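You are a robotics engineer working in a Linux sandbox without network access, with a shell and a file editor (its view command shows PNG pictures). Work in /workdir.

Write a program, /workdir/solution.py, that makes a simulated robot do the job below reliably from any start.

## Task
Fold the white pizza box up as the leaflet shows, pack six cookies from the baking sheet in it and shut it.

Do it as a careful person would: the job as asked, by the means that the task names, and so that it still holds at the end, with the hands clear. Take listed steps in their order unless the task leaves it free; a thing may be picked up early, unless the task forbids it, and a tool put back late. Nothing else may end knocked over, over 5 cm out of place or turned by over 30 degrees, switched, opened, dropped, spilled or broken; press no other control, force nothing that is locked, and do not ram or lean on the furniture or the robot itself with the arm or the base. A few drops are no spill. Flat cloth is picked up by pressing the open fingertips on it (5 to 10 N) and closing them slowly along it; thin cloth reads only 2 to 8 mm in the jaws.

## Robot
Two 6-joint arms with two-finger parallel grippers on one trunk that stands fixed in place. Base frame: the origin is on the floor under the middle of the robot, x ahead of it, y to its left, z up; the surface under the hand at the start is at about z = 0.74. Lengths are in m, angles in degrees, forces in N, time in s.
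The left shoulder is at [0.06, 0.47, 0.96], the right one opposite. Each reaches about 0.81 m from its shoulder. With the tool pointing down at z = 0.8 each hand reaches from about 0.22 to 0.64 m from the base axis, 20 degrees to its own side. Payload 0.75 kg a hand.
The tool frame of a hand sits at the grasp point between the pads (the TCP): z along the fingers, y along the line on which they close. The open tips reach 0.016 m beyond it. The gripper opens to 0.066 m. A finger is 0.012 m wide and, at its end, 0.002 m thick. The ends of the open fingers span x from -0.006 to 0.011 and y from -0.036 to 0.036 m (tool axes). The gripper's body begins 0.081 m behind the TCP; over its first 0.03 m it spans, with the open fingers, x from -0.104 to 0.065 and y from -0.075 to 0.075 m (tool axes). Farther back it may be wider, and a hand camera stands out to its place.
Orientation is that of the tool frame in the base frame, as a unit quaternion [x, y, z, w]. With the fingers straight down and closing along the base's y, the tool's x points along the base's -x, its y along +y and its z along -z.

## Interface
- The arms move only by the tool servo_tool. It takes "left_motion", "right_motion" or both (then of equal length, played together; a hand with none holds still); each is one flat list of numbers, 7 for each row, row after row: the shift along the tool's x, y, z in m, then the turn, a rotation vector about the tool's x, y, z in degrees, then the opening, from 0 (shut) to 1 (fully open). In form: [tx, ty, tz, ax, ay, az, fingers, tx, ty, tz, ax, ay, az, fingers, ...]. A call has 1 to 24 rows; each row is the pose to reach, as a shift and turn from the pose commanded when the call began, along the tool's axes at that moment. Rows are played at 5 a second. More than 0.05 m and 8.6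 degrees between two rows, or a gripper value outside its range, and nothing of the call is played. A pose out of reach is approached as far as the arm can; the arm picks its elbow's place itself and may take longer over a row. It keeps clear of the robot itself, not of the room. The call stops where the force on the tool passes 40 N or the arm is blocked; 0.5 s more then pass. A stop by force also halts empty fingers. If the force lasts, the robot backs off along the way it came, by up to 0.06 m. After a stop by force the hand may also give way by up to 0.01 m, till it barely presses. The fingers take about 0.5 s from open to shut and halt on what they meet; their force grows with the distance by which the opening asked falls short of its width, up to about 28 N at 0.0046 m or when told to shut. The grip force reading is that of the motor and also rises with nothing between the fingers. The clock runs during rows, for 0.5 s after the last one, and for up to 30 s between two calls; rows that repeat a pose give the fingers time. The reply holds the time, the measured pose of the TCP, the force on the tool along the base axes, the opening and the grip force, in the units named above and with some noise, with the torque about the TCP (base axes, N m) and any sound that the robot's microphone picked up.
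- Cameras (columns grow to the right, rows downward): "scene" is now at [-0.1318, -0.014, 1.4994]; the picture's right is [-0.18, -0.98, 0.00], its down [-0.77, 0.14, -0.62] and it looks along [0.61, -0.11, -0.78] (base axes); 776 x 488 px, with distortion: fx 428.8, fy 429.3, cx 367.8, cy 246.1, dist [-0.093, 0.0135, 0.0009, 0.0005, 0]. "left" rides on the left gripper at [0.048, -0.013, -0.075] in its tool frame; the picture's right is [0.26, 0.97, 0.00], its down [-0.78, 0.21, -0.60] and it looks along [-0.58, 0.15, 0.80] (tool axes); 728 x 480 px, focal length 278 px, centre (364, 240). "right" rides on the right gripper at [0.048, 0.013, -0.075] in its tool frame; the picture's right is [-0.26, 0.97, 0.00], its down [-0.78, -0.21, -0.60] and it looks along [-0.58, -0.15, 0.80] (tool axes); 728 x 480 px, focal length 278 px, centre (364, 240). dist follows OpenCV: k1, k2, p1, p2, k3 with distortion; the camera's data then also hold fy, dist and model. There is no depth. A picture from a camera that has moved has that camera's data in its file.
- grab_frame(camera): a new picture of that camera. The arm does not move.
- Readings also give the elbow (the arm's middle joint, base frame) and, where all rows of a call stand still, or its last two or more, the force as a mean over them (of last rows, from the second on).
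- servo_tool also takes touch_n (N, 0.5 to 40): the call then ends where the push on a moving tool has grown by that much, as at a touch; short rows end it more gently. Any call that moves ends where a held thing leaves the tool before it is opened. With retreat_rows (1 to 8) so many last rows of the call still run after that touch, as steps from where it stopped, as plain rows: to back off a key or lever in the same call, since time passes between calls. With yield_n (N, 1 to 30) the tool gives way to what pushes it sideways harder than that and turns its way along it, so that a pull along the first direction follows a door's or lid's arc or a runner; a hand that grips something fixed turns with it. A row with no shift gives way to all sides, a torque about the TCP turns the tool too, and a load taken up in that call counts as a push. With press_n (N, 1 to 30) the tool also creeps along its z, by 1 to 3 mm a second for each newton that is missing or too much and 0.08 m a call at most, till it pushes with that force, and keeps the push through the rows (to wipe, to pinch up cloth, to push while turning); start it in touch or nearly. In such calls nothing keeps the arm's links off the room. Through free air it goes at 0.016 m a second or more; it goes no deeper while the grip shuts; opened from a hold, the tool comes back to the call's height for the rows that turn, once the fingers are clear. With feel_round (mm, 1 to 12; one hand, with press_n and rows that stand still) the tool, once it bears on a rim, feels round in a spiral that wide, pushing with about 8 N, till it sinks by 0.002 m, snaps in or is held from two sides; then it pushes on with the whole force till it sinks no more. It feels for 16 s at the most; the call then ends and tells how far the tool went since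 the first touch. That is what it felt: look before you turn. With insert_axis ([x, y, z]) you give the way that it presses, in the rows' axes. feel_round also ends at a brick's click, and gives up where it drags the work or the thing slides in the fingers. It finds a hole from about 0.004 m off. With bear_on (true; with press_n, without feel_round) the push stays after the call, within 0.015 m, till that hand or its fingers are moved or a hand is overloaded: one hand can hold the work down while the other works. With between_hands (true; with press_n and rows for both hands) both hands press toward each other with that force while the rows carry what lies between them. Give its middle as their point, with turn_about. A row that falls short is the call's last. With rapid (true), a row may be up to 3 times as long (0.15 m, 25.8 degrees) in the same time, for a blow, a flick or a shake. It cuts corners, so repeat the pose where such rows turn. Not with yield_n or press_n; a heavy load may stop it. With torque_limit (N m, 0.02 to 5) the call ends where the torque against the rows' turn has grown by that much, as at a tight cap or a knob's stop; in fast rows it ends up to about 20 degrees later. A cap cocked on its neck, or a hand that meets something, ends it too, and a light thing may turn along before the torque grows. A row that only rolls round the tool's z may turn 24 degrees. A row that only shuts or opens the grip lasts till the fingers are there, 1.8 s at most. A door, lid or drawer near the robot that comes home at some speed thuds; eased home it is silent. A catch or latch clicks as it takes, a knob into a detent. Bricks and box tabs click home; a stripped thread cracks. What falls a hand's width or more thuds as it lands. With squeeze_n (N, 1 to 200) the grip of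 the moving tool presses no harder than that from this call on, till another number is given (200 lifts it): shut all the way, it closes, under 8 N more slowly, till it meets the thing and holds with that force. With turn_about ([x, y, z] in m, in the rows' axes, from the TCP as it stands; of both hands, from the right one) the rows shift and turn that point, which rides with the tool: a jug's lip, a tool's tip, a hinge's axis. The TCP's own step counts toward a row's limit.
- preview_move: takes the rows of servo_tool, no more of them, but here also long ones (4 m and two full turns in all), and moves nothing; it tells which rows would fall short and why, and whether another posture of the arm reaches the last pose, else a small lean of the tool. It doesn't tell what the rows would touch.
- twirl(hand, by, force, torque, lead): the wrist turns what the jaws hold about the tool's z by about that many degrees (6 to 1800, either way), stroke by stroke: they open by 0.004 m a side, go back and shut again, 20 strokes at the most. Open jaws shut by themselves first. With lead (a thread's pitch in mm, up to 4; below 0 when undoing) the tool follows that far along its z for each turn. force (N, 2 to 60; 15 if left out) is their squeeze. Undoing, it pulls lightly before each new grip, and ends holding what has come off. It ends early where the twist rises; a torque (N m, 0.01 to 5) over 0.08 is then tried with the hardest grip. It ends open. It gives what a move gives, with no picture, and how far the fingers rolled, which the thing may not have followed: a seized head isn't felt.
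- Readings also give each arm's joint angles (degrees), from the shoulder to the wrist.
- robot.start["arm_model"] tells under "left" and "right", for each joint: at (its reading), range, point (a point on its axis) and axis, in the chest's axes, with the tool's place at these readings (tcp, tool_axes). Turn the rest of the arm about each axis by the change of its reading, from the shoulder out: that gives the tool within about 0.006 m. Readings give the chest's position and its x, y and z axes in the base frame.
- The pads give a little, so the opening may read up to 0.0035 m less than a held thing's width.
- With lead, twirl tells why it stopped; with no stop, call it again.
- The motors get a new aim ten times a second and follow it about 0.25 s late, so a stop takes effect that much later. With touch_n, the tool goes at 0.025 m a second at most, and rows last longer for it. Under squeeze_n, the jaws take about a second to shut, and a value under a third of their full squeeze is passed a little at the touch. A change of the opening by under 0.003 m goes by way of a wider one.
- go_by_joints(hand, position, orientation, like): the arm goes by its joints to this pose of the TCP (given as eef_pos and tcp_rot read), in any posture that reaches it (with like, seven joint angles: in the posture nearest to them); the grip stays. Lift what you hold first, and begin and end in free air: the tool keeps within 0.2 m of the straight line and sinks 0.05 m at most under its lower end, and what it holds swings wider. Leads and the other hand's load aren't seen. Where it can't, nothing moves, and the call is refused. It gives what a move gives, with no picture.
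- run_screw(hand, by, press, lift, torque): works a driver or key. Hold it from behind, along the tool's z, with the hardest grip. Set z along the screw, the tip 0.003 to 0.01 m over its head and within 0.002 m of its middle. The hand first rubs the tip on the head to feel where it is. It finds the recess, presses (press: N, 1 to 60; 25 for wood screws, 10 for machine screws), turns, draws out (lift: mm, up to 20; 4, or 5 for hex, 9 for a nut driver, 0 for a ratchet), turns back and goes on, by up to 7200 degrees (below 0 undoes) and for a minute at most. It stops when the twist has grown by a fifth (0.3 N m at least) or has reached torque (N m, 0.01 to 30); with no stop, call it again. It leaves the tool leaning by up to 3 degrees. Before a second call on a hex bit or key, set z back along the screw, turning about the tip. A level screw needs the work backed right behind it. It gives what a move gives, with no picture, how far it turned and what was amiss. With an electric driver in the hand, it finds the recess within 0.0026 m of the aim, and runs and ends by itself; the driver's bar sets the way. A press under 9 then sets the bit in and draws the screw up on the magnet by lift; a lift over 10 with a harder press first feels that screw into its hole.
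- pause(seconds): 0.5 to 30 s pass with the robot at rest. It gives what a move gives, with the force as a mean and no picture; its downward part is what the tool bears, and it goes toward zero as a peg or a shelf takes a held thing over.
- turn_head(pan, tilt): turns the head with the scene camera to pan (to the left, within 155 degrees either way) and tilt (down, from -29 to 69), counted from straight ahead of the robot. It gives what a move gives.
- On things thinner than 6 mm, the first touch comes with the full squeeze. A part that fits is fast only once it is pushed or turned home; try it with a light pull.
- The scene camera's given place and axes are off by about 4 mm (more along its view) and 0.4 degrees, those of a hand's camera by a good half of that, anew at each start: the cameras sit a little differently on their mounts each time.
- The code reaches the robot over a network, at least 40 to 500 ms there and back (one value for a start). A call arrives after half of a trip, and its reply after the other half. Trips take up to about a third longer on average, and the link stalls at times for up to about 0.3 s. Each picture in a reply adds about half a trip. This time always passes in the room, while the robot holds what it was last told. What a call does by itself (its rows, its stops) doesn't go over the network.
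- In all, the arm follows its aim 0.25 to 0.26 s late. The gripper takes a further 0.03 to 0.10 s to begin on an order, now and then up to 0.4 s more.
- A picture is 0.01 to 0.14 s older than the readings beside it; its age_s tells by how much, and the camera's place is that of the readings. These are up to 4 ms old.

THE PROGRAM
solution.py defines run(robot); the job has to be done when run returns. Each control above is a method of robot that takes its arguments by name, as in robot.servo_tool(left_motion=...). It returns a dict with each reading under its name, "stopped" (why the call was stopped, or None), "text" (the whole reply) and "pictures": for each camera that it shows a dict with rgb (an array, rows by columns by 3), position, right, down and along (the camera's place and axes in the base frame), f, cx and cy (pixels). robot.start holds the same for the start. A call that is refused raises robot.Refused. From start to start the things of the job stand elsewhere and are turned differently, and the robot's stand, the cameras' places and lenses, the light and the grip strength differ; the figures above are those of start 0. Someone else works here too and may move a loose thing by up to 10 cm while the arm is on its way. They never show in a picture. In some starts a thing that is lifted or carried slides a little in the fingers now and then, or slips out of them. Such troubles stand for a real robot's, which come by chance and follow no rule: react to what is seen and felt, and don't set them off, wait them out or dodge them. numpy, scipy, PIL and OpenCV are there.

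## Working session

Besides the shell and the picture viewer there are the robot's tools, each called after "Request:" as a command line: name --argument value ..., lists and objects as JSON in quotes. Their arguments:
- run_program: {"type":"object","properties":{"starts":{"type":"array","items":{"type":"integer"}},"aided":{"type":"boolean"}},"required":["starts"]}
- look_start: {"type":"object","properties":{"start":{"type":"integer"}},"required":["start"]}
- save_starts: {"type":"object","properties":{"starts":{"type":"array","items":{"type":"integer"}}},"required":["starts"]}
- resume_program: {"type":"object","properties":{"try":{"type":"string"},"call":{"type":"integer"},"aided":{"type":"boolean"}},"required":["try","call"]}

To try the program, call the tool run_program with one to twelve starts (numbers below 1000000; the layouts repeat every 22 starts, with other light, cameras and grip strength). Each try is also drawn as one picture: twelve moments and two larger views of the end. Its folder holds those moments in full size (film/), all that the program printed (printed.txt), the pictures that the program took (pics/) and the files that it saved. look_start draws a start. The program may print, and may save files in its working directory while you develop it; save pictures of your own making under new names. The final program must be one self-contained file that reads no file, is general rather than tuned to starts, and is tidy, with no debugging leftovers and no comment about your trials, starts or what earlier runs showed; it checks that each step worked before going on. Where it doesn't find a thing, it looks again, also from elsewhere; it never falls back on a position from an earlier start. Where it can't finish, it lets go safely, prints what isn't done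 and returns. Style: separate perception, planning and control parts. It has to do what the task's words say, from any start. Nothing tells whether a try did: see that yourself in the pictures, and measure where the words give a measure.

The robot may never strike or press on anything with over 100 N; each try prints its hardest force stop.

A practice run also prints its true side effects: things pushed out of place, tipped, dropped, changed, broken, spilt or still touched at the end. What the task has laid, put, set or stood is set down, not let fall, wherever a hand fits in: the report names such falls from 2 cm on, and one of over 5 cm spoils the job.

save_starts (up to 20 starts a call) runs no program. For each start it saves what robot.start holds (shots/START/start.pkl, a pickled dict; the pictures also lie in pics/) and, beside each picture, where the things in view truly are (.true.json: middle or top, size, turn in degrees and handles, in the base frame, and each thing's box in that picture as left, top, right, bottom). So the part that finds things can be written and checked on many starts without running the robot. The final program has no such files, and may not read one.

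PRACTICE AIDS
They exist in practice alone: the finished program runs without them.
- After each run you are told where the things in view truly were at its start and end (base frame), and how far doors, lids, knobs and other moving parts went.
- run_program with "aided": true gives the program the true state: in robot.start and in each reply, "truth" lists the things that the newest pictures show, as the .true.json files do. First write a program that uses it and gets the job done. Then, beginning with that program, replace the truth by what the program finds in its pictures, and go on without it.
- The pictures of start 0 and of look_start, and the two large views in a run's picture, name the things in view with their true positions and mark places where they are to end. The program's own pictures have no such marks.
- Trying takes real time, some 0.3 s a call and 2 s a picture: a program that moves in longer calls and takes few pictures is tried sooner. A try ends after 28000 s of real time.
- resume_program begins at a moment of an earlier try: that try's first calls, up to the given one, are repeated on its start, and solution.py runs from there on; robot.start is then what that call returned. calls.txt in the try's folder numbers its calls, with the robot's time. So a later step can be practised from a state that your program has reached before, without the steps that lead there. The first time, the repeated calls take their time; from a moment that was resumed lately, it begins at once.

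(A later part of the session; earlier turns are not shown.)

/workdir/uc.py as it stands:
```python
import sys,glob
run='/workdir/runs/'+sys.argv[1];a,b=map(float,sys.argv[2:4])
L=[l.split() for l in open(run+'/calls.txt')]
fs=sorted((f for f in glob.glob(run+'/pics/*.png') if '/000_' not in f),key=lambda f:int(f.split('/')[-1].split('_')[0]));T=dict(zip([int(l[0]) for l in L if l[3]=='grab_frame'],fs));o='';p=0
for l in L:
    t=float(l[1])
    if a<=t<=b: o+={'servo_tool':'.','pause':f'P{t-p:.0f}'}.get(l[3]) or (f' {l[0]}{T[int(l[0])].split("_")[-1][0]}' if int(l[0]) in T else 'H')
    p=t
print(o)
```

Request:
run_program --starts '[331,333,343,338]' --aided true

```text
start 331: the program ran to its end; ended at 686 s after 421 calls; force stops 0; side effects: none; picture: runs/071_start331/film.png
truly, at the start (base frame, m): white pizza box middle [0.322, -0.074, 0.741], turned 158.0 degrees; cookie middle [0.317, 0.225, 0.753], turned 114.0 degrees; white pizza box inside top [0.322, -0.076, 0.743], turned 158.0 degrees; cookie middle [0.481, 0.237, 0.753], turned -86.0 degrees; cookie middle [0.393, 0.311, 0.753], turned 64.0 degrees; cookie middle [0.475, 0.317, 0.753], turned -36.0 degrees; cookie middle [0.399, 0.231, 0.753], turned 14.0 degrees; cookie middle [0.311, 0.305, 0.753], turned 164.0 degrees; stand pillar middle [0.466, 0.402, 0.789], turned -90.0 degrees; stand pillar middle [0.518, 0.402, 0.789], turned -90.0 degrees; pink ice cream ball middle [0.476, 0.49, 0.771], turned -20.0 degrees; white pizza box right side middle [0.21, -0.029, 0.741], turned to 0.0 degrees (shut 90.0, open 0.0); white pizza box front wall middle [0.369, 0.043, 0.741], turned to -0.0 degrees (shut 90.0, open 0.0); white pizza box right front ear middle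 [0.258, 0.089, 0.741], turned to -0.0 degrees (shut 90.0, open 0.0); wafer roll middle [0.566, 0.402, 0.783], turned -90.0 degrees; white pizza box wall top middle [0.379, 0.068, 0.741], turned to -0.0 degrees (shut 90.0, open 0.0)
truly, at the end (base frame, m): white pizza box middle [0.365, -0.07, 0.742], turned 175.0 degrees; cookie middle [0.317, 0.225, 0.753], turned 114.0 degrees; white pizza box inside top [0.365, -0.072, 0.743], turned 175.0 degrees; cookie middle [0.481, 0.237, 0.753], turned -86.0 degrees; cookie middle [0.393, 0.311, 0.753], turned 64.0 degrees; cookie middle [0.475, 0.317, 0.753], turned -36.0 degrees; cookie middle [0.399, 0.231, 0.753], turned 14.0 degrees; cookie middle [0.311, 0.305, 0.753], turned 164.0 degrees; white pizza box lid flap middle [0.333, -0.431, 0.742], turned to 0.0 degrees (shut 90.0, open 0.0); stand pillar middle [0.466, 0.402, 0.789], turned -90.0 degrees; white pizza box lid middle [0.343, -0.316, 0.741], turned to 0.1 degrees (shut 90.0, open 0.0); pink ice cream ball middle [0.476, 0.49, 0.771], turned -20.0 degrees; purple t-shirt middle [0.289, -0.657, 0.771]; white pizza box right lid wing middle [0.232, -0.309, 0.742], turned to 0.2 degrees (shut 90.0, open 0.0); stand pillar middle [0.518, 0.402, 0.789], turned -90.0 degrees; white pizza box left lid wing middle [0.453, -0.329, 0.742], turned to 0.5 degrees (shut 90.0, open 0.0)
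truly, parts that move: white pizza box right side turns from 90 (shut) to 0 (open) degrees: 0 at the start, 0 to 137.1 on the way, 89.7 at the end; white pizza box front wall turns from 90 (shut) to 0 (open) degrees: -0 at the start, -0.1 to 90.6 on the way, 89.4 at the end; white pizza box right front ear turns from 90 (shut) to 0 (open) degrees: -0 at the start, -3.8 to 141.4 on the way, 89.6 at the end; white pizza box wall top turns from 90 (shut) to 0 (open) degrees: -0 at the start, -0 to 96.1 on the way, 93.8 at the end; white pizza box lid flap turns from 90 (shut) to 0 (open) degrees: 0 at the start, 0 to 0 on the way, 0 at the end; white pizza box left lid wing turns from 90 (shut) to 0 (open) degrees: 0 at the start, 0 to 0.6 on the way, 0.5 at the end; white pizza box lid turns from 90 (shut) to 0 (open) degrees: -0 at the start, -0 to 0.2 on the way, 0.1 at the end; white pizza box back wall turns from 90 (shut) to 0 (open) degrees: -0 at the start, -0.9 to 1.3 on the way, -0.2 at the end
folding the front wall and locking it: forced
Gave up at: dev end. Not done: folding the lid's wings and flap, packing six cookies, shutting the lid.

start 333: the program ran to its end; ended at 710 s after 477 calls; force stops 0; side effects: none; picture: runs/071_start333/film.png
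truly, at the start (base frame, m): white pizza box middle [0.334, -0.065, 0.741], turned 143.0 degrees; cookie middle [0.42, 0.314, 0.753], turned 52.0 degrees; white pizza box inside top [0.333, -0.066, 0.743], turned 143.0 degrees; cookie middle [0.408, 0.234, 0.753], turned 1.0 degrees; cookie middle [0.339, 0.326, 0.753], turned 151.0 degrees; cookie middle [0.327, 0.247, 0.753], turned 102.0 degrees; cookie middle [0.501, 0.301, 0.753], turned -48.0 degrees; cookie middle [0.489, 0.222, 0.753], turned -98.0 degrees; white pizza box front wall middle [0.41, 0.036, 0.741], turned to -0.0 degrees (shut 90.0, open 0.0); white pizza box wall top middle [0.426, 0.058, 0.741], turned to -0.0 degrees (shut 90.0, open 0.0); white pizza box right side middle [0.238, 0.007, 0.741], turned to 0.0 degrees (shut 90.0, open 0.0); white pizza box inner wall middle [0.442, 0.079, 0.741], turned to 0.0 degrees (shut 90.0, open 0.0); white pizza box right front ear middle [0.314, 0.109, 0.741], turned to 0.0 degrees (shut 90.0, open 0.0); white pizza box left side middle [0.431, -0.137, 0.741], turned to 0.0 degrees (shut 90.0, open 0.0); white pizza box left front ear middle [0.507, -0.035, 0.741], turned to -0.0 degrees (shut 90.0, open 0.0); white pizza box back wall middle [0.259, -0.166, 0.741], turned to -0.0 degrees (shut 90.0, open 0.0)
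truly, at the end (base frame, m): white pizza box middle [0.373, -0.073, 0.742], turned 172.0 degrees; cookie middle [0.42, 0.314, 0.753], turned 52.0 degrees; white pizza box inside top [0.373, -0.075, 0.743], turned 172.0 degrees; cookie middle [0.408, 0.234, 0.753], turned 1.0 degrees; cookie middle [0.339, 0.326, 0.753], turned 151.0 degrees; cookie middle [0.327, 0.247, 0.753], turned 102.0 degrees; cookie middle [0.501, 0.301, 0.753], turned -48.0 degrees; cookie middle [0.489, 0.222, 0.753], turned -98.0 degrees; white pizza box lid flap middle [0.323, -0.432, 0.742], turned to 0.1 degrees (shut 90.0, open 0.0); purple t-shirt middle [0.289, -0.607, 0.771]; stand pillar middle [0.466, 0.452, 0.789], turned -90.0 degrees; white pizza box lid middle [0.339, -0.317, 0.741], turned to 0.0 degrees (shut 90.0, open 0.0); white pizza box right lid wing middle [0.229, -0.305, 0.742], turned to 0.8 degrees (shut 90.0, open 0.0); pink ice cream ball middle [0.476, 0.54, 0.771], turned -20.0 degrees; stand pillar middle [0.518, 0.452, 0.789], turned -90.0 degrees; white pizza box left lid wing middle [0.448, -0.336, 0.742], turned to 0.2 degrees (shut 90.0, open 0.0)
truly, parts that move: white pizza box front wall turns from 90 (shut) to 0 (open) degrees: -0 at the start, -0.1 to 90.6 on the way, 89.4 at the end; white pizza box wall top turns from 90 (shut) to 0 (open) degrees: -0 at the start, -0 to 97.4 on the way, 93.2 at the end; white pizza box right side turns from 90 (shut) to 0 (open) degrees: 0 at the start, 0 to 137.3 on the way, 91.4 at the end; white pizza box inner wall turns from 90 (shut) to 0 (open) degrees: 0 at the start, 0 to 110.4 on the way, 86 at the end; white pizza box right front ear turns from 90 (shut) to 0 (open) degrees: 0 at the start, -4.1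 to 141.4 on the way, 89.6 at the end; white pizza box left side turns from 90 (shut) to 0 (open) degrees: 0 at the start, 0 to 136.1 on the way, 89.8 at the end; white pizza box left front ear turns from 90 (shut) to 0 (open) degrees: -0 at the start, -2.3 to 149.9 on the way, 89.6 at the end; white pizza box back wall turns from 90 (shut) to 0 (open) degrees: -0 at the start, -0.9 to 2.8 on the way, -0.1 at the end
folding the front wall and locking it: forced
Gave up at: dev end. Not done: folding the lid's wings and flap, packing six cookies, shutting the lid.

start 343: the program ran to its end; ended at 712 s after 469 calls; force stops 1, the hardest at 40 N; side effects: none; picture: runs/071_start343/film.png
truly, at the start (base frame, m): white pizza box middle [0.356, -0.199, 0.741], turned -148.0 degrees; cookie middle [0.478, 0.12, 0.753], turned -20.0 degrees; white pizza box inside top [0.357, -0.201, 0.743], turned -148.0 degrees; cookie middle [0.478, 0.2, 0.753], turned -70.0 degrees; cookie middle [0.396, 0.2, 0.753], turned -170.0 degrees; cookie middle [0.314, 0.12, 0.753], turned 140.0 degrees; cookie middle [0.314, 0.2, 0.753], turned 90.0 degrees; cookie middle [0.396, 0.12, 0.753], turned -120.0 degrees; white pizza box front wall middle [0.29, -0.092, 0.741], turned to -0.0 degrees (shut 90.0, open 0.0); white pizza box wall top middle [0.276, -0.069, 0.741], turned to 0.0 degrees (shut 90.0, open 0.0); stand pillar middle [0.516, 0.352, 0.789], turned -90.0 degrees; white pizza box inner wall middle [0.262, -0.046, 0.741], turned to 0.0 degrees (shut 90.0, open 0.0); white pizza box left front ear middle [0.392, -0.027, 0.741], turned to -0.0 degrees (shut 90.0, open 0.0); baking sheet middle [0.396, 0.16, 0.742], turned -90.0 degrees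; white pizza box left side middle [0.459, -0.136, 0.741], turned to 0.0 degrees (shut 90.0, open 0.0); stand pillar middle [0.568, 0.352, 0.789], turned -90.0 degrees
truly, at the end (base frame, m): white pizza box middle [0.352, -0.145, 0.741], turned 180.0 degrees; cookie middle [0.478, 0.12, 0.753], turned -20.0 degrees; white pizza box inside top [0.352, -0.147, 0.743], turned 180.0 degrees; cookie middle [0.478, 0.2, 0.753], turned -70.0 degrees; cookie middle [0.396, 0.2, 0.753], turned -170.0 degrees; cookie middle [0.314, 0.12, 0.753], turned 140.0 degrees; cookie middle [0.314, 0.2, 0.753], turned 90.0 degrees; cookie middle [0.396, 0.12, 0.753], turned -120.0 degrees; white pizza box lid flap middle [0.35, -0.507, 0.742], turned to 0.4 degrees (shut 90.0, open 0.0); white pizza box right lid wing middle [0.24, -0.394, 0.742], turned to 0.2 degrees (shut 90.0, open 0.0); white pizza box lid middle [0.351, -0.391, 0.741], turned to -0.0 degrees (shut 90.0, open 0.0); white pizza box left lid wing middle [0.462, -0.395, 0.742], turned to 0.4 degrees (shut 90.0, open 0.0); white pizza box right back ear middle [0.282, -0.245, 0.766], turned to 85.2 degrees (shut 90.0, open 0.0); white pizza box back wall middle [0.352, -0.271, 0.741], turned to 0.0 degrees (shut 90.0, open 0.0); stand pillar middle [0.516, 0.352, 0.789], turned -90.0 degrees; pink ice cream ball middle [0.526, 0.44, 0.771], turned -20.0 degrees
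truly, parts that move: white pizza box front wall turns from 90 (shut) to 0 (open) degrees: -0 at the start, -0.2 to 90.6 on the way, 89.4 at the end; white pizza box wall top turns from 90 (shut) to 0 (open) degrees: 0 at the start, -0.4 to 97 on the way, 93.5 at the end; white pizza box inner wall turns from 90 (shut) to 0 (open) degrees: 0 at the start, 0 to 110.7 on the way, 85.7 at the end; white pizza box left front ear turns from 90 (shut) to 0 (open) degrees: -0 at the start, -0.5 to 150.2 on the way, 84.7 at the end; white pizza box left side turns from 90 (shut) to 0 (open) degrees: 0 at the start, 0 to 134.6 on the way, 91.1 at the end; white pizza box right side turns from 90 (shut) to 0 (open) degrees: 0 at the start, 0 to 137.4 on the way, 89.7 at the end; white pizza box right back ear turns from 90 (shut) to 0 (open) degrees: 0 at the start, -1 to 162.8 on the way, 85.2 at the end; white pizza box right lid wing turns from 90 (shut) to 0 (open) degrees: 0 at the start, 0 to 0.2 on the way, 0.2 at the end
folding the front wall and locking it: forced
Gave up at: dev end. Not done: folding the lid's wings and flap, packing six cookies, shutting the lid.

start 338: the program ran to its end; ended at 691 s after 465 calls; force stops 0; side effects: none; picture: runs/071_start338/film.png
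truly, at the start (base frame, m): white pizza box middle [0.38, -0.275, 0.741], turned 168.0 degrees; cookie middle [0.478, 0.087, 0.753], turned -64.0 degrees; white pizza box inside top [0.379, -0.276, 0.743], turned 168.0 degrees; cookie middle [0.323, -0.01, 0.753], turned 146.0 degrees; cookie middle [0.487, 0.008, 0.753], turned -14.0 degrees; cookie middle [0.405, -0.001, 0.753], turned -114.0 degrees; cookie middle [0.396, 0.079, 0.753], turned -164.0 degrees; cookie middle [0.315, 0.07, 0.753], turned 96.0 degrees; baking sheet middle [0.401, 0.039, 0.742], turned -84.0 degrees; stand pillar middle [0.516, 0.252, 0.789], turned -90.0 degrees; stand pillar middle [0.568, 0.252, 0.789], turned -90.0 degrees; white pizza box front wall middle [0.405, -0.151, 0.741], turned to -0.0 degrees (shut 90.0, open 0.0); white pizza box wall top middle [0.411, -0.125, 0.741], turned to -0.0 degrees (shut 90.0, open 0.0); white pizza box right front ear middle [0.287, -0.125, 0.741], turned to -0.0 degrees (shut 90.0, open 0.0); white pizza box right side middle [0.261, -0.25, 0.741], turned to 0.0 degrees (shut 90.0, open 0.0); wafer roll middle [0.616, 0.252, 0.783], turned -90.0 degrees
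truly, at the end (base frame, m): white pizza box middle [0.316, -0.16, 0.742], turned 174.0 degrees; cookie middle [0.478, 0.087, 0.753], turned -64.0 degrees; white pizza box inside top [0.315, -0.162, 0.743], turned 174.0 degrees; cookie middle [0.323, -0.01, 0.753], turned 146.0 degrees; cookie middle [0.487, 0.008, 0.753], turned -14.0 degrees; cookie middle [0.405, -0.001, 0.753], turned -114.0 degrees; cookie middle [0.396, 0.079, 0.753], turned -164.0 degrees; cookie middle [0.315, 0.07, 0.753], turned 96.0 degrees; white pizza box lid middle [0.288, -0.405, 0.741], turned to 0.0 degrees (shut 90.0, open 0.0); white pizza box lid flap middle [0.275, -0.52, 0.742], turned to 0.0 degrees (shut 90.0, open 0.0); white pizza box left lid wing middle [0.398, -0.42, 0.742], turned to 0.6 degrees (shut 90.0, open 0.0); white pizza box right lid wing middle [0.177, -0.395, 0.742], turned to 0.3 degrees (shut 90.0, open 0.0); white pizza box left back ear middle [0.374, -0.268, 0.766], turned to 84.1 degrees (shut 90.0, open 0.0); white pizza box back wall middle [0.301, -0.285, 0.742], turned to -0.0 degrees (shut 90.0, open 0.0); white pizza box right back ear middle [0.235, -0.252, 0.766], turned to 83.6 degrees (shut 90.0, open 0.0); pink ice cream ball middle [0.526, 0.34, 0.771], turned -20.0 degrees
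truly, parts that move: white pizza box front wall turns from 90 (shut) to 0 (open) degrees: -0 at the start, -0.8 to 90.6 on the way, 89.4 at the end; white pizza box wall top turns from 90 (shut) to 0 (open) degrees: -0 at the start, -0 to 91.2 on the way, 90.3 at the end; white pizza box right front ear turns from 90 (shut) to 0 (open) degrees: -0 at the start, -4.2 to 149.9 on the way, 89.6 at the end; white pizza box right side turns from 90 (shut) to 0 (open) degrees: 0 at the start, 0 to 137.4 on the way, 89.5 at the end; white pizza box inner wall turns from 90 (shut) to 0 (open) degrees: 0 at the start, 0 to 116.7 on the way, 88.9 at the end; white pizza box left front ear turns from 90 (shut) to 0 (open) degrees: -0 at the start, -5.8 to 144.3 on the way, 89.6 at the end; white pizza box left side turns from 90 (shut) to 0 (open) degrees: 0 at the start, 0 to 138.4 on the way, 89.5 at the end; white pizza box back wall turns from 90 (shut) to 0 (open) degrees: -0 at the start, -1.1 to 0.6 on the way, -0 at the end
folding the front wall and locking it: forced
Gave up at: dev end. Not done: folding the lid's wings and flap, packing six cookies, shutting the lid.
```

```bash
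cd /workdir && grep -n "def take_tap" -A48 src/*.py | head -120; grep -n "def calibrate" -A50 src/*.py | head -90
```

```text
src/e_job.py:190:    def take_tap(self, arm, y):
src/e_job.py-191-        down = self.approach(self.planner.pin(arm, self.box, y))[1]
src/e_job.py-192-        arm.move([shifted(down, UP * 9 * MM, press=0)])
src/e_job.py-193-        for depth in vec(0, 4, 8) * MM:
src/e_job.py-194-            arm.move([shifted(down, -UP * depth, press=12, lever=0)], step=0.005, hold=2)
src/e_job.py-195-            if arm.true_pose().tip[2] > down.tip[2] - depth - 3 * MM:
src/e_job.py-196-                break
src/e_job.py-197-        self.eyes.calibrations[arm].tap(down.tip[2])
src/e_job.py-198-        arm.move([shifted(down, UP * rise, press=0) for rise in (0.004, 0.03)])
src/e_job.py-199-
src/e_job.py-200-    # --- sides, wings and flap ---
src/e_job.py-201-
src/e_job.py-202-    def fold_sides(self):
src/e_job.py-203-        for name in sorted(SIDES, key=lambda side: self.raising_cost(side, self.box)):
src/e_job.py-204-            self.fold_up(name, 80)
src/e_job.py-205-
src/e_job.py-206-    def fold_lid_edges(self):
src/e_job.py-207-        for name, goal in (("left wing", 88), ("flap", 68), ("right wing", 88)):
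src/e_job.py-208-            self.fold_up(name, goal)
src/e_job.py-209-
src/e_job.py-210-    def raising_cost(self, name, box):
src/e_job.py-211-        """After strokes that did nothing, the box is better set square to the robot.
src/e_job.py-212-
src/e_job.py-213-        Strokes on the lid's flap make the box creep toward its front, so it needs room there.
src/e_job.py-214-        """
src/e_job.py-215-        cost = self.planner.overbend(box.bent({name: max(60, box.angles[name])}), name, quick=True).cost
src/e_job.py-216-        if box.angles[name] < 48:
src/e_job.py-217-            cost += self.planner.lever(box, name).cost + 0.2 * min(4, self.misses[name]) * abs(box.yaw - 180)
src/e_job.py-218-            if name == "flap":
src/e_job.py-219-                cost += self.planner.crowding(box.placed(*box.at(0, -30, 0)[:2], box.yaw))
src/e_job.py-220-        return cost
src/e_job.py-221-
src/e_job.py-222-    def fold_up(self, name, goal):
src/e_job.py-223-        """Lever a panel off the table, then bend it far enough past upright to spring back to the goal."""
src/e_job.py-224-        def act():
src/e_job.py-225-            now = self.angle(name)
src/e_job.py-226-            if now >= 72 and self.bends[name] and "wing" in name:
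src/e_job.py-227-                self.arrange(lambda box: self.planner.flatten(box, name).cost)
src/e_job.py-228-                self.flatten(name)
src/e_job.py-229-            else:
src/e_job.py-230-                self.arrange(functools.partial(self.raising_cost, name))
src/e_job.py-231-                plan = self.planner.overbend(self.box, name) if now >= 48 else None
src/e_job.py-232-                if not plan or now < plan.option[1] - 17:
src/e_job.py-233-                    self.lever_up(name)
src/e_job.py-234-                    return
src/e_job.py-235-                self.overbend(plan, name)
src/e_job.py-236-            if not done() and self.angle(name) < now + 2:
src/e_job.py-237-                raise Setback("it has bent no farther")
src/e_job.py-238-
src/e_job.py:169:    def calibrate(self):
src/e_job.py-170-        for arm, tap_y in ((self.right, 30), (self.left, -128)):
src/e_job.py-171-            views = SIGHTS[arm.hand]
src/e_job.py-172-            todo, calibration = itertools.cycle(views), self.eyes.calibrations[arm]
src/e_job.py-173-            self.persist(f"calibrating the {arm.hand} arm", lambda: len(calibration.sights) >= len(views) - 1,
src/e_job.py-174-                         lambda: self.take_sight(arm, *next(todo)), 12)
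src/e_job.py-175-            self.persist(f"touching down with the {arm.hand} hand", lambda: calibration.taps,
src/e_job.py-176-                         lambda: self.take_tap(arm, tap_y), 3)
src/e_job.py-177-
src/e_job.py-178-    def take_sight(self, arm, x, y, z, yaw, lean):
src/e_job.py-179-        points = [(x + dx, y + dy, z) for dy in (0, 40, -40) for dx in (0, 45, -45)]
src/e_job.py-180-        plan = self.planner.leaning(arm, self.box, points, [yaw + 180], lean)
src/e_job.py-181-        if plan.cost < 30:
src/e_job.py-182-            self.make_way_for(arm)
src/e_job.py-183-            self.travel(arm, plan.poses(self.box)[0]._replace(opening=OPEN))
src/e_job.py-184-            before = self.box
src/e_job.py-185-            self.eyes.look()
src/e_job.py-186-            if math.dist(before.middle, self.box.middle) < 3 * MM and abs(before.yaw - self.box.yaw) < 0.7:
src/e_job.py-187-                self.eyes.box = before
src/e_job.py-188-            self.eyes.sight(arm)
src/e_job.py-189-
src/e_job.py-190-    def take_tap(self, arm, y):
src/e_job.py-191-        down = self.approach(self.planner.pin(arm, self.box, y))[1]
src/e_job.py-192-        arm.move([shifted(down, UP * 9 * MM, press=0)])
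src/e_job.py-193-        for depth in vec(0, 4, 8) * MM:
src/e_job.py-194-            arm.move([shifted(down, -UP * depth, press=12, lever=0)], step=0.005, hold=2)
src/e_job.py-195-            if arm.true_pose().tip[2] > down.tip[2] - depth - 3 * MM:
src/e_job.py-196-                break
src/e_job.py-197-        self.eyes.calibrations[arm].tap(down.tip[2])
src/e_job.py-198-        arm.move([shifted(down, UP * rise, press=0) for rise in (0.004, 0.03)])
src/e_job.py-199-
src/e_job.py-200-    # --- sides, wings and flap ---
src/e_job.py-201-
src/e_job.py-202-    def fold_sides(self):
src/e_job.py-203-        for name in sorted(SIDES, key=lambda side: self.raising_cost(side, self.box)):
src/e_job.py-204-            self.fold_up(name, 80)
src/e_job.py-205-
src/e_job.py-206-    def fold_lid_edges(self):
src/e_job.py-207-        for name, goal in (("left wing", 88), ("flap", 68), ("right wing", 88)):
src/e_job.py-208-            self.fold_up(name, goal)
src/e_job.py-209-
src/e_job.py-210-    def raising_cost(self, name, box):
src/e_job.py-211-        """After strokes that did nothing, the box is better set square to the robot.
src/e_job.py-212-
src/e_job.py-213-        Strokes on the lid's flap make the box creep toward its front, so it needs room there.
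src/e_job.py-214-        """
src/e_job.py-215-        cost = self.planner.overbend(box.bent({name: max(60, box.angles[name])}), name, quick=True).cost
src/e_job.py-216-        if box.angles[name] < 48:
src/e_job.py-217-            cost += self.planner.lever(box, name).cost + 0.2 * min(4, self.misses[name]) * abs(box.yaw - 180)
src/e_job.py-218-            if name == "flap":
src/e_job.py-219-                cost += self.planner.crowding(box.placed(*box.at(0, -30, 0)[:2], box.yaw))
```

```bash
cd /workdir && ./rl 071_start343 2 30 | cut -c1-220
```

```text
== 071_start343
 631 > roll_front
 642 #377 r [-93 54 21] e [1 -0 -0] F [-0 -3 12] w2 fw=52 iw=61
 642 plan roll l (0,0.05,1,0) c1
 647 #381 l [56 -133 79] e [3 2 1] F [-2 2 2] w66 fw=52 wt=50 iw=61 rfe=84
 651 #386 l [48 -78 54] e [-5 -6 -3] F [3 -8 2] w66 fw=84 wt=44 iw=57 rfe=103
 653 #389 l [49 -88 33] e [0 5 4] F [2 -5 2] w37 fw=84 wt=52 iw=71 rfe=89
 655 #392 l [51 -96 24] e [2 2 1] F [2 -4 3] w24 fw=88 wt=66 iw=93 rfe=89
 658 #395 l [51 -94 10] e [1 -1 0] F [-2 2 3] w30 fw=88 wt=72 iw=90 rfe=89
 659 #398 l [53 -97 8] e [-1 2 -1] F [-7 15 -1] w8 fw=90 wt=70 iw=111 rfe=90
 661 #401 l [53 -97 8] e [-0 -0 0] F [-5 13 -0] w8 fw=90 wt=70 iw=111 rfe=90
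 662 shut l 8.3
 663 #405 r [-92 55 21] e [2 2 -1] F [-3 -2 0] w2 fw=90 wt=70 iw=111 rfe=90
 665 #408 r [-96 72 58] e [-5 1 1] F [-4 -3 -3] w55 fw=90 wt=70 iw=111 rfe=90
 667 #411 l [51 -97 9] e [-0 -1 2] F [-1 4 0] w8 fw=90 wt=70 iw=111 rfe=90
 674 #417 r [-75 -13 97] e [2 1 1] F [4 3 1] w0 fw=90 wt=70 iw=110 rfe=90
 674 plan lock r (-0.08,20,25,1) c1
 676 #420 r [-74 -95 72] e [3 -2 1] F [1 2 1] w0 fw=90 wt=70 iw=110 rfe=90
 678 #425 r [-79 -94 56] e [-2 1 0] F [-1 0 3] w0 fw=90 wt=70 iw=110 rfe=90
 679 #428 r [-77 -95 55] e [-0 -0 -1] F [-6 -3 -1] w0 fw=90 wt=70 iw=110 rfe=90
 681 #431 l [51 -97 9] e [-0 -0 -0] F [0 2 1] w8 fw=90 wt=70 iw=110 rfe=90
 682 #434 r [-77 -95 53] e [-0 -1 2] F [-6 -3 16] w0 fw=90 wt=70 iw=110 rfe=90
 684 #437 r [-77 -95 53] e [-0 -1 2] F [-5 -3 24] w0 fw=90 wt=72 iw=109 rfe=90
 685 #440 r [-77 -95 53] e [-0 -0 2] F [-3 -2 29] w0 fw=90 wt=74 iw=107 rfe=90
```

```bash
cd /workdir && ./rl 071_start343 2 70 | tail -42 | cut -c1-200; cat runs/069_start335/printed.txt | head -20; python3 uc.py 069_start335 20 110 | head -90
```

```text
== 071_start343
 631 > roll_front
 642 #377 r [-93 54 21] e [1 -0 -0] F [-0 -3 12] w2 fw=52 iw=61
 642 plan roll l (0,0.05,1,0) c1
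 647 #381 l [56 -133 79] e [3 2 1] F [-2 2 2] w66 fw=52 wt=50 iw=61 rfe=84
 651 #386 l [48 -78 54] e [-5 -6 -3] F [3 -8 2] w66 fw=84 wt=44 iw=57 rfe=103
 653 #389 l [49 -88 33] e [0 5 4] F [2 -5 2] w37 fw=84 wt=52 iw=71 rfe=89
 655 #392 l [51 -96 24] e [2 2 1] F [2 -4 3] w24 fw=88 wt=66 iw=93 rfe=89
 658 #395 l [51 -94 10] e [1 -1 0] F [-2 2 3] w30 fw=88 wt=72 iw=90 rfe=89
 659 #398 l [53 -97 8] e [-1 2 -1] F [-7 15 -1] w8 fw=90 wt=70 iw=111 rfe=90
 661 #401 l [53 -97 8] e [-0 -0 0] F [-5 13 -0] w8 fw=90 wt=70 iw=111 rfe=90
 662 shut l 8.3
 663 #405 r [-92 55 21] e [2 2 -1] F [-3 -2 0] w2 fw=90 wt=70 iw=111 rfe=90
 665 #408 r [-96 72 58] e [-5 1 1] F [-4 -3 -3] w55 fw=90 wt=70 iw=111 rfe=90
 667 #411 l [51 -97 9] e [-0 -1 2] F [-1 4 0] w8 fw=90 wt=70 iw=111 rfe=90
 674 #417 r [-75 -13 97] e [2 1 1] F [4 3 1] w0 fw=90 wt=70 iw=110 rfe=90
 674 plan lock r (-0.08,20,25,1) c1
 676 #420 r [-74 -95 72] e [3 -2 1] F [1 2 1] w0 fw=90 wt=70 iw=110 rfe=90
 678 #425 r [-79 -94 56] e [-2 1 0] F [-1 0 3] w0 fw=90 wt=70 iw=110 rfe=90
 679 #428 r [-77 -95 55] e [-0 -0 -1] F [-6 -3 -1] w0 fw=90 wt=70 iw=110 rfe=90
 681 #431 l [51 -97 9] e [-0 -0 -0] F [0 2 1] w8 fw=90 wt=70 iw=110 rfe=90
 682 #434 r [-77 -95 53] e [-0 -1 2] F [-6 -3 16] w0 fw=90 wt=70 iw=110 rfe=90
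 684 #437 r [-77 -95 53] e [-0 -1 2] F [-5 -3 24] w0 fw=90 wt=72 iw=109 rfe=90
 685 #440 r [-77 -95 53] e [-0 -0 2] F [-3 -2 29] w0 fw=90 wt=74 iw=107 rfe=90
 686 #443 l [50 -97 8] e [-0 -0 -0] F [-1 2 0] w8 fw=90 wt=76 iw=105 rfe=90
 688 #446 r [-78 -94 52] e [-0 0 1] F [8 5 29] w0 fw=90 wt=78 iw=103 rfe=90
 690 SOUND heard: click, click
 690 #449 l [50 -99 8] e [-1 -2 -0] F [4 -7 1] w14 fw=90 wt=93 iw=86 rfe=90
 691 #452 r [-78 -94 51] e [-0 0 -0] F [-5 -4 32] w0 fw=90 wt=94 iw=86 rfe=90
 693 #455 r [-80 -35 85] e [-2 -0 -1] F [-8 -5 -1] w0 fw=89 wt=94 iw=86 rfe=90
 695 #458 l [49 -97 63] e [-0 -1 -5] F [-1 1 -4] w40 fw=89 wt=94 iw=86 rfe=90
 695 !! Gave up at: dev end. Not done: folding the lid's wings and flap, packing six cookies, shutting the lid
 712 end cpu 44 calls 469
touching down with the right hand: stopped in row 4 (right hand): the force on the tool passed its limit at 43 N (the readings are from after the stop); the commanded pose is now the measured one
touching down with the right hand: stopped in row 4 (right hand): the force on the tool passed its limit at 43 N (the readings are from after the stop); the commanded pose is now the measured one
Done: the box is folded, packed with six cookies and shut.
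. 15s 16r. 18s 19r. 21s 22r...... 29s. 31s 32r...... 39s. 41s 42r...... 49s 50l.. 53s 54l.. 57s 58l. 60s 61l.. 64s 65l....
```

```bash
cd /workdir && sed -n 1,260p src/c_control.py
```

```text
# ============================================================================
# Control
# ============================================================================

OPEN = 0.066
TIP = vec(0.003, 0, 0.016)      # the middle of the fingertips, from the TCP

# A pose of the fingertips. `press` is a downward force (N), borne `lever` from their middle along the jaws.
Pose = namedtuple("Pose", "tip axes opening press lever", defaults=(None, None, None))
Chain = namedtuple("Chain", "tip axes jacobian points")
Row = namedtuple("Row", "tip axes opening angles drift press lever")


def shifted(pose, shift=0.0, **changes):
    return pose._replace(tip=pose.tip + shift, **changes)


def backed(pose, distance, **changes):
    return shifted(pose, -pose.axes[:, 2] * distance, **changes)


class Stopped(Setback):
    """The robot ended a move early."""


class Slipped(Stopped):
    """What the fingers held has left them."""


class Link:
    """The robot's controls and its newest readings."""

    def __init__(self, robot):
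        self.robot = robot
        self.readings = dict(robot.start)
        self.clicks = 0
        self.arms = []

    def call(self, control, **arguments):
        try:
            reply = getattr(self.robot, control)(**arguments)
        except self.robot.Refused as refusal:
            raise Setback(f"{control} was refused: {refusal}") from None
        self.readings.update(reply)
        self.clicks += reply["text"].count("click")
        return reply

    def wait(self, seconds):
        self.call("pause", seconds=seconds)


class Joints:
    """Kinematics of one six-joint arm with a spherical wrist."""

    USED = [0, 1, 3, 4, 5, 6]
    UPPER_ARM, FOREARM, HAND = vec(0.0595, 0, 0.3), 0.3, vec(0, 0, 0.1997) + TIP

    def __init__(self, start, hand):
        model = start["arm_model"][hand]
        self.limits = np.array(model["range"])[self.USED]
        self.shoulder = vec(*model["point"][1]) + start["chest position"]
        self.signs = vec(-1, 1, 1, -1, 1, -1) if hand == "left" else np.ones(6)

    def forward(self, angles):
        q = angles * self.signs
        waist = rot_z(q[0])
        elbow = self.shoulder + waist @ rot_y(q[1]) @ self.UPPER_ARM
        forearm = waist @ rot_y(q[1] + q[2])
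        wrist = elbow + forearm[:, 2] * self.FOREARM
        rolled = forearm @ rot_z(q[3])
        axes = rolled @ rot_y(q[4]) @ rot_z(q[5])
        tip = wrist + axes @ self.HAND
        points = np.array([self.shoulder, self.shoulder, elbow, wrist - forearm[:, 2] * 0.1, wrist,
                           wrist + axes[:, 2] * 0.1047])
        lines = np.array([UP, waist[:, 1], waist[:, 1], forearm[:, 2], rolled[:, 1], axes[:, 2]])
        lines *= self.signs[:, None]
        return Chain(tip, axes, np.c_[cross(lines, tip - points), lines].T, points)

    def inverse(self, tip, axes, near=None):
        """The joint angles for a pose, and by how much they miss it."""
        x, y, z = tip - axes @ self.HAND - self.shoulder
        upper, fore = math.hypot(*self.UPPER_ARM), self.FOREARM
        kink = math.atan2(self.UPPER_ARM[0], self.UPPER_ARM[2])
        wanted = math.hypot(x, y, z)
        span = min(max(wanted, 0.06), upper + fore - 1e-4)
        waist = math.degrees(math.atan2(y, x))
        shoulder = math.degrees(math.atan2(math.hypot(x, y), z) - kink
                                - math.acos((upper ** 2 + span ** 2 - fore ** 2) / (2 * upper * span)))
        elbow = math.degrees(kink + math.pi - math.acos((upper ** 2 + fore ** 2 - span ** 2) / (2 * upper * fore)))
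        rest = (rot_z(waist) @ rot_y(shoulder + elbow)).T @ axes
        wrist = [math.atan2(rest[1, 2], rest[0, 2]), math.acos(min(1, rest[2, 2])), math.atan2(rest[2, 1], -rest[2, 0])]
        angles = vec(waist, shoulder, elbow, *map(math.degrees, wrist)) * self.signs
        if near is not None:
            angles[3::2] += 360 * np.round((near[3::2] - angles[3::2]) / 360)
        allowed = np.minimum(np.maximum(angles, self.limits[:, 0]), self.limits[:, 1])
        return allowed, abs(wanted - span) + math.radians(np.abs(allowed - angles).max())


# Balls (x, y, z, radius) that cover the shut hand, from the fingertips. The first eight are the fingers'.
HAND_BALLS = MM * np.array(
    [(0, s * y, -z, r) for s in (1, -1) for y, z, r in ((1, 6, 5), (4, 20, 9), (9, 40, 15), (11, 65, 21))]
    + [(0, y, -112, 24) for y in (-55, -20, 20, 55)]
    + [(45, 0, -98, 24), (40, 0, -125, 25), (-45, 0, -128, 31), (-76, 0, -128, 31)]
    + [(0, 0, -165, 40), (0, 0, -216, 45)])
BLOCK_END = 15      # the ball at the end of the hand's back block, whose corners stand out of it


def balls(chain, opening):
    hand = HAND_BALLS.copy()
    hand[:8, 1] += np.sign(hand[:8, 1]) * opening / 2
    hand[:, :3] = chain.tip + hand[:, :3] @ chain.axes.T
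    return np.r_[hand, np.c_[np.linspace(chain.points[3], chain.points[2], 6), np.full(6, 0.042)]]


class Arm:
    """Drives one arm so that its true fingertips follow a path, allowing for its errors, sag and give."""

    GIVE = vec(0.9, 0.2, 0.2, 0.8, 0.37, 3.0)           # degrees a joint gives per N m
    SAG = vec(0, 1.04, 0.7, 3.2, 2.56, 0)               # degrees per kg m of the arm's own weight
    LAG = vec(0.1, 0.11, 0.23, 0.14, 0.22, 0.16)        # degrees a joint trails by friction
    LAG_BY_LOAD = vec(0, 0.62, 0.18, 0, 0, 0)

    def __init__(self, link, hand):
        self.link, self.hand = link, hand
        link.arms.append(self)
        self.believed = Joints(link.readings, hand)     # the arm as the robot reads it
        self.joints = copy.copy(self.believed)          # the arm in the scene camera's frame
        self.errors = np.zeros(14)      # joint offsets, the camera's shift (mm) and turn, the shoulder's shift (mm)
        self.drift = np.zeros(6)        # the way each joint last went, from -1 to 1
        self.opening, self.press, self.lever = min(OPEN, self.width()), 0.0, 0.0
        self.parked = False
        (tip, axes), camera = self.read_pose(), given_pose(link.readings["pictures"][hand])
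        self.mount = (camera[0] - tip) @ axes, axes.T @ camera[1]
        self.settle()

    def correct(self, errors):
        self.errors = errors
        self.joints.shoulder = self.believed.shoulder + vec(*errors[12:], 0) * MM

    def reading(self, name):
        return self.link.readings[f"{self.hand}_{name}"]

    def width(self):
        return self.reading("gripper_width")

    def read_pose(self):
        axes = Rotation.from_quat(self.reading("tcp_rot")).as_matrix()
        return self.reading("eef_pos") + axes @ TIP, axes

    def angles(self, picture=None):
        """The joint angles by the newest readings, or by the given place of the camera in a picture."""
        tip, axes = self.read_pose()
        if picture:
            position, axes = given_pose(picture)
            axes = axes @ self.mount[1].T
            tip = position - axes @ self.mount[0]
        return self.believed.inverse(tip, axes, np.array(self.reading("joint angles"))[Joints.USED])[0]

    def true_pose(self):
        return Pose(*self.joints.forward(self.angles() + self.errors[:6])[:2])

    def aim(self):
        return Pose(*self.joints.forward(self.aimed + self.errors[:6])[:2])

    def camera_pose(self, angles, errors):
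        tip, axes = self.believed.forward(angles + errors[:6])[:2]
        return (tip + axes @ (self.mount[0] + errors[6:9] * MM) + vec(*errors[12:], 0) * MM,
                axes @ self.mount[1] @ turn(errors[9:12]))

    def body(self, angles=None, opening=None):
        """Hand and forearm as balls, both where they truly are and where the robot believes them to be."""
        angles = self.aimed + self.errors[:6] if angles is None else angles
        opening = self.opening if opening is None else opening
        return np.array([balls(self.joints.forward(angles), opening),
                         balls(self.believed.forward(angles - self.errors[:6]), opening)])

    def outline(self):
        points = self.joints.forward(self.aimed).points
        return np.r_[self.body()[0], np.c_[np.linspace(points[1], points[2], 7), np.full(7, 0.05)]]

    def settle(self):
        """Take where the arm has come to rest as the start of the next move."""
        self.aimed = self.angles()
        self.commanded = self.command_for(self.aimed, self.drift, 0, 0)

    def command_for(self, angles, drift, press, lever):
        chain = self.believed.forward(angles)
        lines, load = chain.jacobian[3:].T, np.zeros(6)
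        for centre, count, mass in ((chain.points[2], 2, 0.6), (chain.points[4], 4, 1.0),
                                    (chain.tip - chain.axes[:, 2] * 0.116, 6, 1.06)):
            load[:count] -= mass * cross(lines[:count], centre - chain.points[:count])[:, 2]
        trail = self.SAG * load - drift * (self.LAG + self.LAG_BY_LOAD * np.abs(load))
        torques = chain.jacobian.T @ np.r_[press * UP, cross(chain.axes[:, 1] * lever, press * UP)]
        return self.believed.forward(angles - trail - self.GIVE * torques)[:2]

    def rows_for(self, poses, step, swing):
        here, grip = self.aim(), vec(self.opening, self.press, self.lever)
        angles, drift, offsets, rows = self.aimed, self.drift, self.errors[:6], []
        for pose in poses:
            goal = vec(*(old if new is None else new for old, new in zip(grip, pose[2:])))
            twist = turn_of(here.axes.T @ pose.axes)
            count = int(max(math.dist(here.tip, pose.tip) / step, np.linalg.norm(twist) / swing)) + 1
            for share in np.arange(1, count + 1) / count:
                true, miss = self.joints.inverse(here.tip + (pose.tip - here.tip) * share,
                                                 here.axes @ turn(twist * share), angles + offsets)
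                if miss > 2 * MM:
                    raise Setback(f"the {self.hand} arm cannot reach")
                opening, press, lever = goal if share == 1 else grip + (goal - grip) * share
                drift, angles = np.clip(drift + (true - offsets - angles) / 0.15, -1, 1), true - offsets
                if press > 3:
                    drift[1] = 1
                rows.append(Row(*self.command_for(angles, drift, press, lever), opening, angles, drift, press, lever))
            here, grip = pose, goal
        return self.playable(rows)

    def playable(self, rows):
        """Split rows that are too long, and merge steps of the jaws too small to be made directly."""
        (tip, axes), out = self.commanded, []
        for row in rows:
            twist = turn_of(axes.T @ row.axes)
            count = int(max(math.dist(tip, row.tip) / 0.045, np.linalg.norm(twist) / 8.3)) + 1
            out += [row._replace(tip=tip + (row.tip - tip) * share, axes=axes @ turn(twist * share))
                    for share in np.arange(1, count + 1) / count]
            tip, axes = row[:2]
        opening, least = self.opening, 3.2 * MM
        for i, row in enumerate(out):
            last = out[-1].opening
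            wanted = last if all(abs(later.opening - last) < least for later in out[i:]) else row.opening
            opening = wanted if abs(wanted - opening) >= least else opening
            out[i] = row._replace(opening=opening)
        return out

    def move(self, poses, step=0.03, swing=7, hold=1, **options):
        """Go through these poses in rows of at most `step` and `swing`, then stand for `hold` rows."""
        rows = self.rows_for(poses, step, swing)
        rows += rows[-1:] * hold
        self.parked = False
        for first in range(0, len(rows), 24):
            part = rows[first:first + 24]
            tip, axes = self.commanded
            motion = [float(value) for row in part
                      for value in (*(row.tip - row.axes @ TIP - tip + axes @ TIP) @ axes, *turn_of(axes.T @ row.axes),
                                    np.clip(row.opening / OPEN, 0, 1))]
            reply = self.link.call("servo_tool", **{self.hand + "_motion": motion}, **options)
            self.commanded = part[-1][:2]
            self.opening, self.aimed, self.drift, self.press, self.lever = part[-1][2:]
            if reply["stopped"]:
                self.recover()
                raise (Slipped if "left the tool" in reply["stopped"] else Stopped)(reply["stopped"])
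            if "short" in reply["text"]:
                self.press = 0.0
                self.settle()
                raise Stopped(f"the {self.hand} arm fell short")
        if self.press == 0:
            self.settle()

    def recover(self):
        """A stop ends the push of both arms; the other one takes up its push again."""
        presses = [(arm, arm.press) for arm in self.link.arms if arm is not self and arm.press]
```

```bash
cd /workdir && sed -n 1,60p runs/069_start335/calls.txt | cut -c1-260; grep -n "def pin" -A26 src/d_planning.py; grep -n "class Calibration" -A75 src/*.py | cut -d- -f3- | cut -c1-140
```

```text
1 3.2 s servo_tool
2 5.6 s servo_tool
3 6.7 s turn_head
4 6.8 s grab_frame
5 11.2 s servo_tool
6 11.2 s grab_frame
7 11.6 s grab_frame
8 14.0 s servo_tool
9 14.1 s grab_frame
10 14.4 s grab_frame
11 18.1 s servo_tool
12 18.1 s grab_frame
13 18.5 s grab_frame
14 23.7 s servo_tool
15 23.8 s grab_frame
16 24.1 s grab_frame
17 26.5 s servo_tool
18 26.6 s grab_frame
19 27.1 s grab_frame
20 31.3 s servo_tool
21 31.4 s grab_frame
22 31.6 s grab_frame
23 33.0 s servo_tool
24 34.6 s servo_tool
25 35.8 s servo_tool
26 37.0 s servo_tool
27 38.4 s servo_tool
28 40.6 s servo_tool
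29 40.7 s grab_frame
30 43.1 s servo_tool
31 43.2 s grab_frame
32 43.4 s grab_frame
33 44.9 s servo_tool
34 46.2 s servo_tool
35 47.4 s servo_tool
36 48.6 s servo_tool
37 50.1 s servo_tool
38 52.3 s servo_tool
39 52.4 s grab_frame
40 54.8 s servo_tool
41 54.9 s grab_frame
42 55.1 s grab_frame
43 56.5 s servo_tool
44 57.9 s servo_tool
45 59.1 s servo_tool
46 61.5 s servo_tool
47 66.9 s servo_tool
48 67.9 s servo_tool
49 68.0 s grab_frame
50 68.3 s grab_frame
51 74.5 s servo_tool
52 77.3 s servo_tool
53 77.4 s grab_frame
54 77.7 s grab_frame
55 83.5 s servo_tool
56 86.9 s servo_tool
57 86.9 s grab_frame
58 87.2 s grab_frame
59 89.7 s servo_tool
60 89.8 s grab_frame
393:    def pin(self, arm, box, y):
394-        return self.leaning(arm, box, [(x, y, 1.5) for x in (0, 40, -40)], (180, 0, 90, -90))
395-
396-    def lever(self, box, name):
397-        spots = (0, 0.02, -0.02, 0.04, -0.04) + ((0.052, -0.052) if "wing" in name else (0.06, -0.06))
398-        options = list(itertools.product([name], spots, SENSES))
399-        return self.either_arm(lambda arm: self.choose(arm, box, lever_poses, options))
400-
401-    def overbend(self, box, name, quick=False):
402-        now = box.angles[name]
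403-        starts = {max(now, start) for start in ((66,) if quick else (58, 66, 74, 82, 90))}
404-        peaks = range(140 if name in SIDES else 126 if name == "flap" else 136, 115, -5)[:1 if quick else None]
405-        options = sorted(itertools.product([name], starts, peaks, (0, 0.03, -0.03, 0.055, -0.055), SENSES),
406-                         key=lambda o: 0.8 * max(0, o[1] - 17 - now) + 0.15 * o[1] - o[2] + 40 * abs(o[3]))
407-        return self.either_arm(lambda arm: self.choose(arm, box, overbend_poses, options, step=0.08))
408-
409-    def flatten(self, box, name):
410-        options = list(itertools.product([name], (0, 0.03, -0.03), (0, 180)))
411-        return self.either_arm(lambda arm: self.choose(arm, box, flatten_poses, options))
412-
413-    def ear(self, box, name):
414-        def plan_for(arm):
415-            return self.choose(arm, box, ear_poses, [(name, sense) for sense in SENSES])
416-        return plan_for(self.right) if "back" in name else self.either_arm(plan_for)
417-
418-    def scoop(self, box):
419-        """The right hand lifts the blank by a side wall, and the left scoops the front up."""
src/b_perception.py:440:class Calibration:
    """Learns an arm's errors from where its camera is seen to be, and from its fingertips' height at a touch."""

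    SPREADS = np.r_[np.repeat([4, 4, 1.5, 0.2], 3), 6, 6]

    def __init__(self, arm):
        self.arm = arm
        self.sights, self.taps = [], []

    def sight(self, angles, view):
        tip = -self.arm.mount[0] @ self.arm.mount[1]

        def misfit(errors):
            position, axes = self.arm.camera_pose(angles, errors)
            return np.r_[(view.position - position + (view.axes - axes) @ tip) / MM, 3 * turn_of(view.axes @ axes.T)]

        self.add(self.sights, misfit)

    def tap(self, height):
        angles, forward = self.arm.angles(), self.arm.believed.forward
        self.add(self.taps, lambda errors: 3 * (forward(angles + errors[:6]).tip[2:] - height) / MM)

    def add(self, equations, misfit):
        """Keep a measurement as linear equations, and solve them all; the newest sights count the most."""
        equations.append(None)
        for _ in range(3):
            errors = self.arm.errors
            offset = misfit(errors)
            slopes = np.array([misfit(errors + step) - offset for step in 0.01 * np.eye(14)]).T / 0.01
            equations[-1] = slopes, slopes @ errors - offset
            weights = [0.4 + 0.6 * 0.9 ** age + 3 * 0.3 ** age for age in range(len(self.sights))[::-1]]
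            normal, pull = np.diag(self.SPREADS ** -2.0), np.zeros(14)
            for weight, (slopes, target) in zip(weights + [1] * len(self.taps), self.sights + self.taps):
                if slopes is not equations[-1][0]:
                    weight /= 1 + np.mean((slopes @ errors - target) ** 2) / 4
                normal += weight * slopes.T @ slopes
                pull += weight * slopes.T @ target
            self.arm.correct(np.linalg.solve(normal, pull))


class Eyes:
    """Takes the pictures, and keeps what is known of the box, the cookies, the table and the arms' errors."""

    def __init__(self, link, arms):
        self.link, self.arms = link, arms
        self.table = TableMap()
        self.calibrations = {arm: Calibration(arm) for arm in arms}
        self.box = self.scene_pose = self.white = None
        self.cookies, self.strangers = [], []

    def picture(self, camera):
        return self.link.call("grab_frame", camera=camera)["pictures"][camera]

    def hand_view(self, arm):
        picture = self.picture(arm.hand)
        angles = arm.angles(picture)
        return View(picture, *arm.camera_pose(angles, arm.errors), (2 * MM, 0.3)), angles

    def find_blank(self):
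        """Search the table for the flat blank, and set the scene camera's place by it."""
        picture = self.picture("scene")
        view = View(picture, *given_pose(picture), (4 * MM, 0.4))
        places = search_box(view, Box(0.4, -0.1, 0), 0.3, range(0, 360, 3), count=5)
        seen = locate([view], places, {}, ())
        if seen.match < 0.65 or support(seen.views, seen.box)[1].sum() < 120:
            return False
        view = seen.views[0]
        self.box, _ = fit_box([view], seen.box, {}, vec(1, 1) * MM)
        self.scene_pose = view.position, view.axes
        self.white = card_colour(view, self.box)
        discs = self.discs_on_table(view)
        self.cookies = [disc.top for disc in discs if disc.on_white > 0.12]
        self.strangers = [disc.top for disc in discs if disc.on_white <= 0.12]
        self.chart(view)
        return True
```

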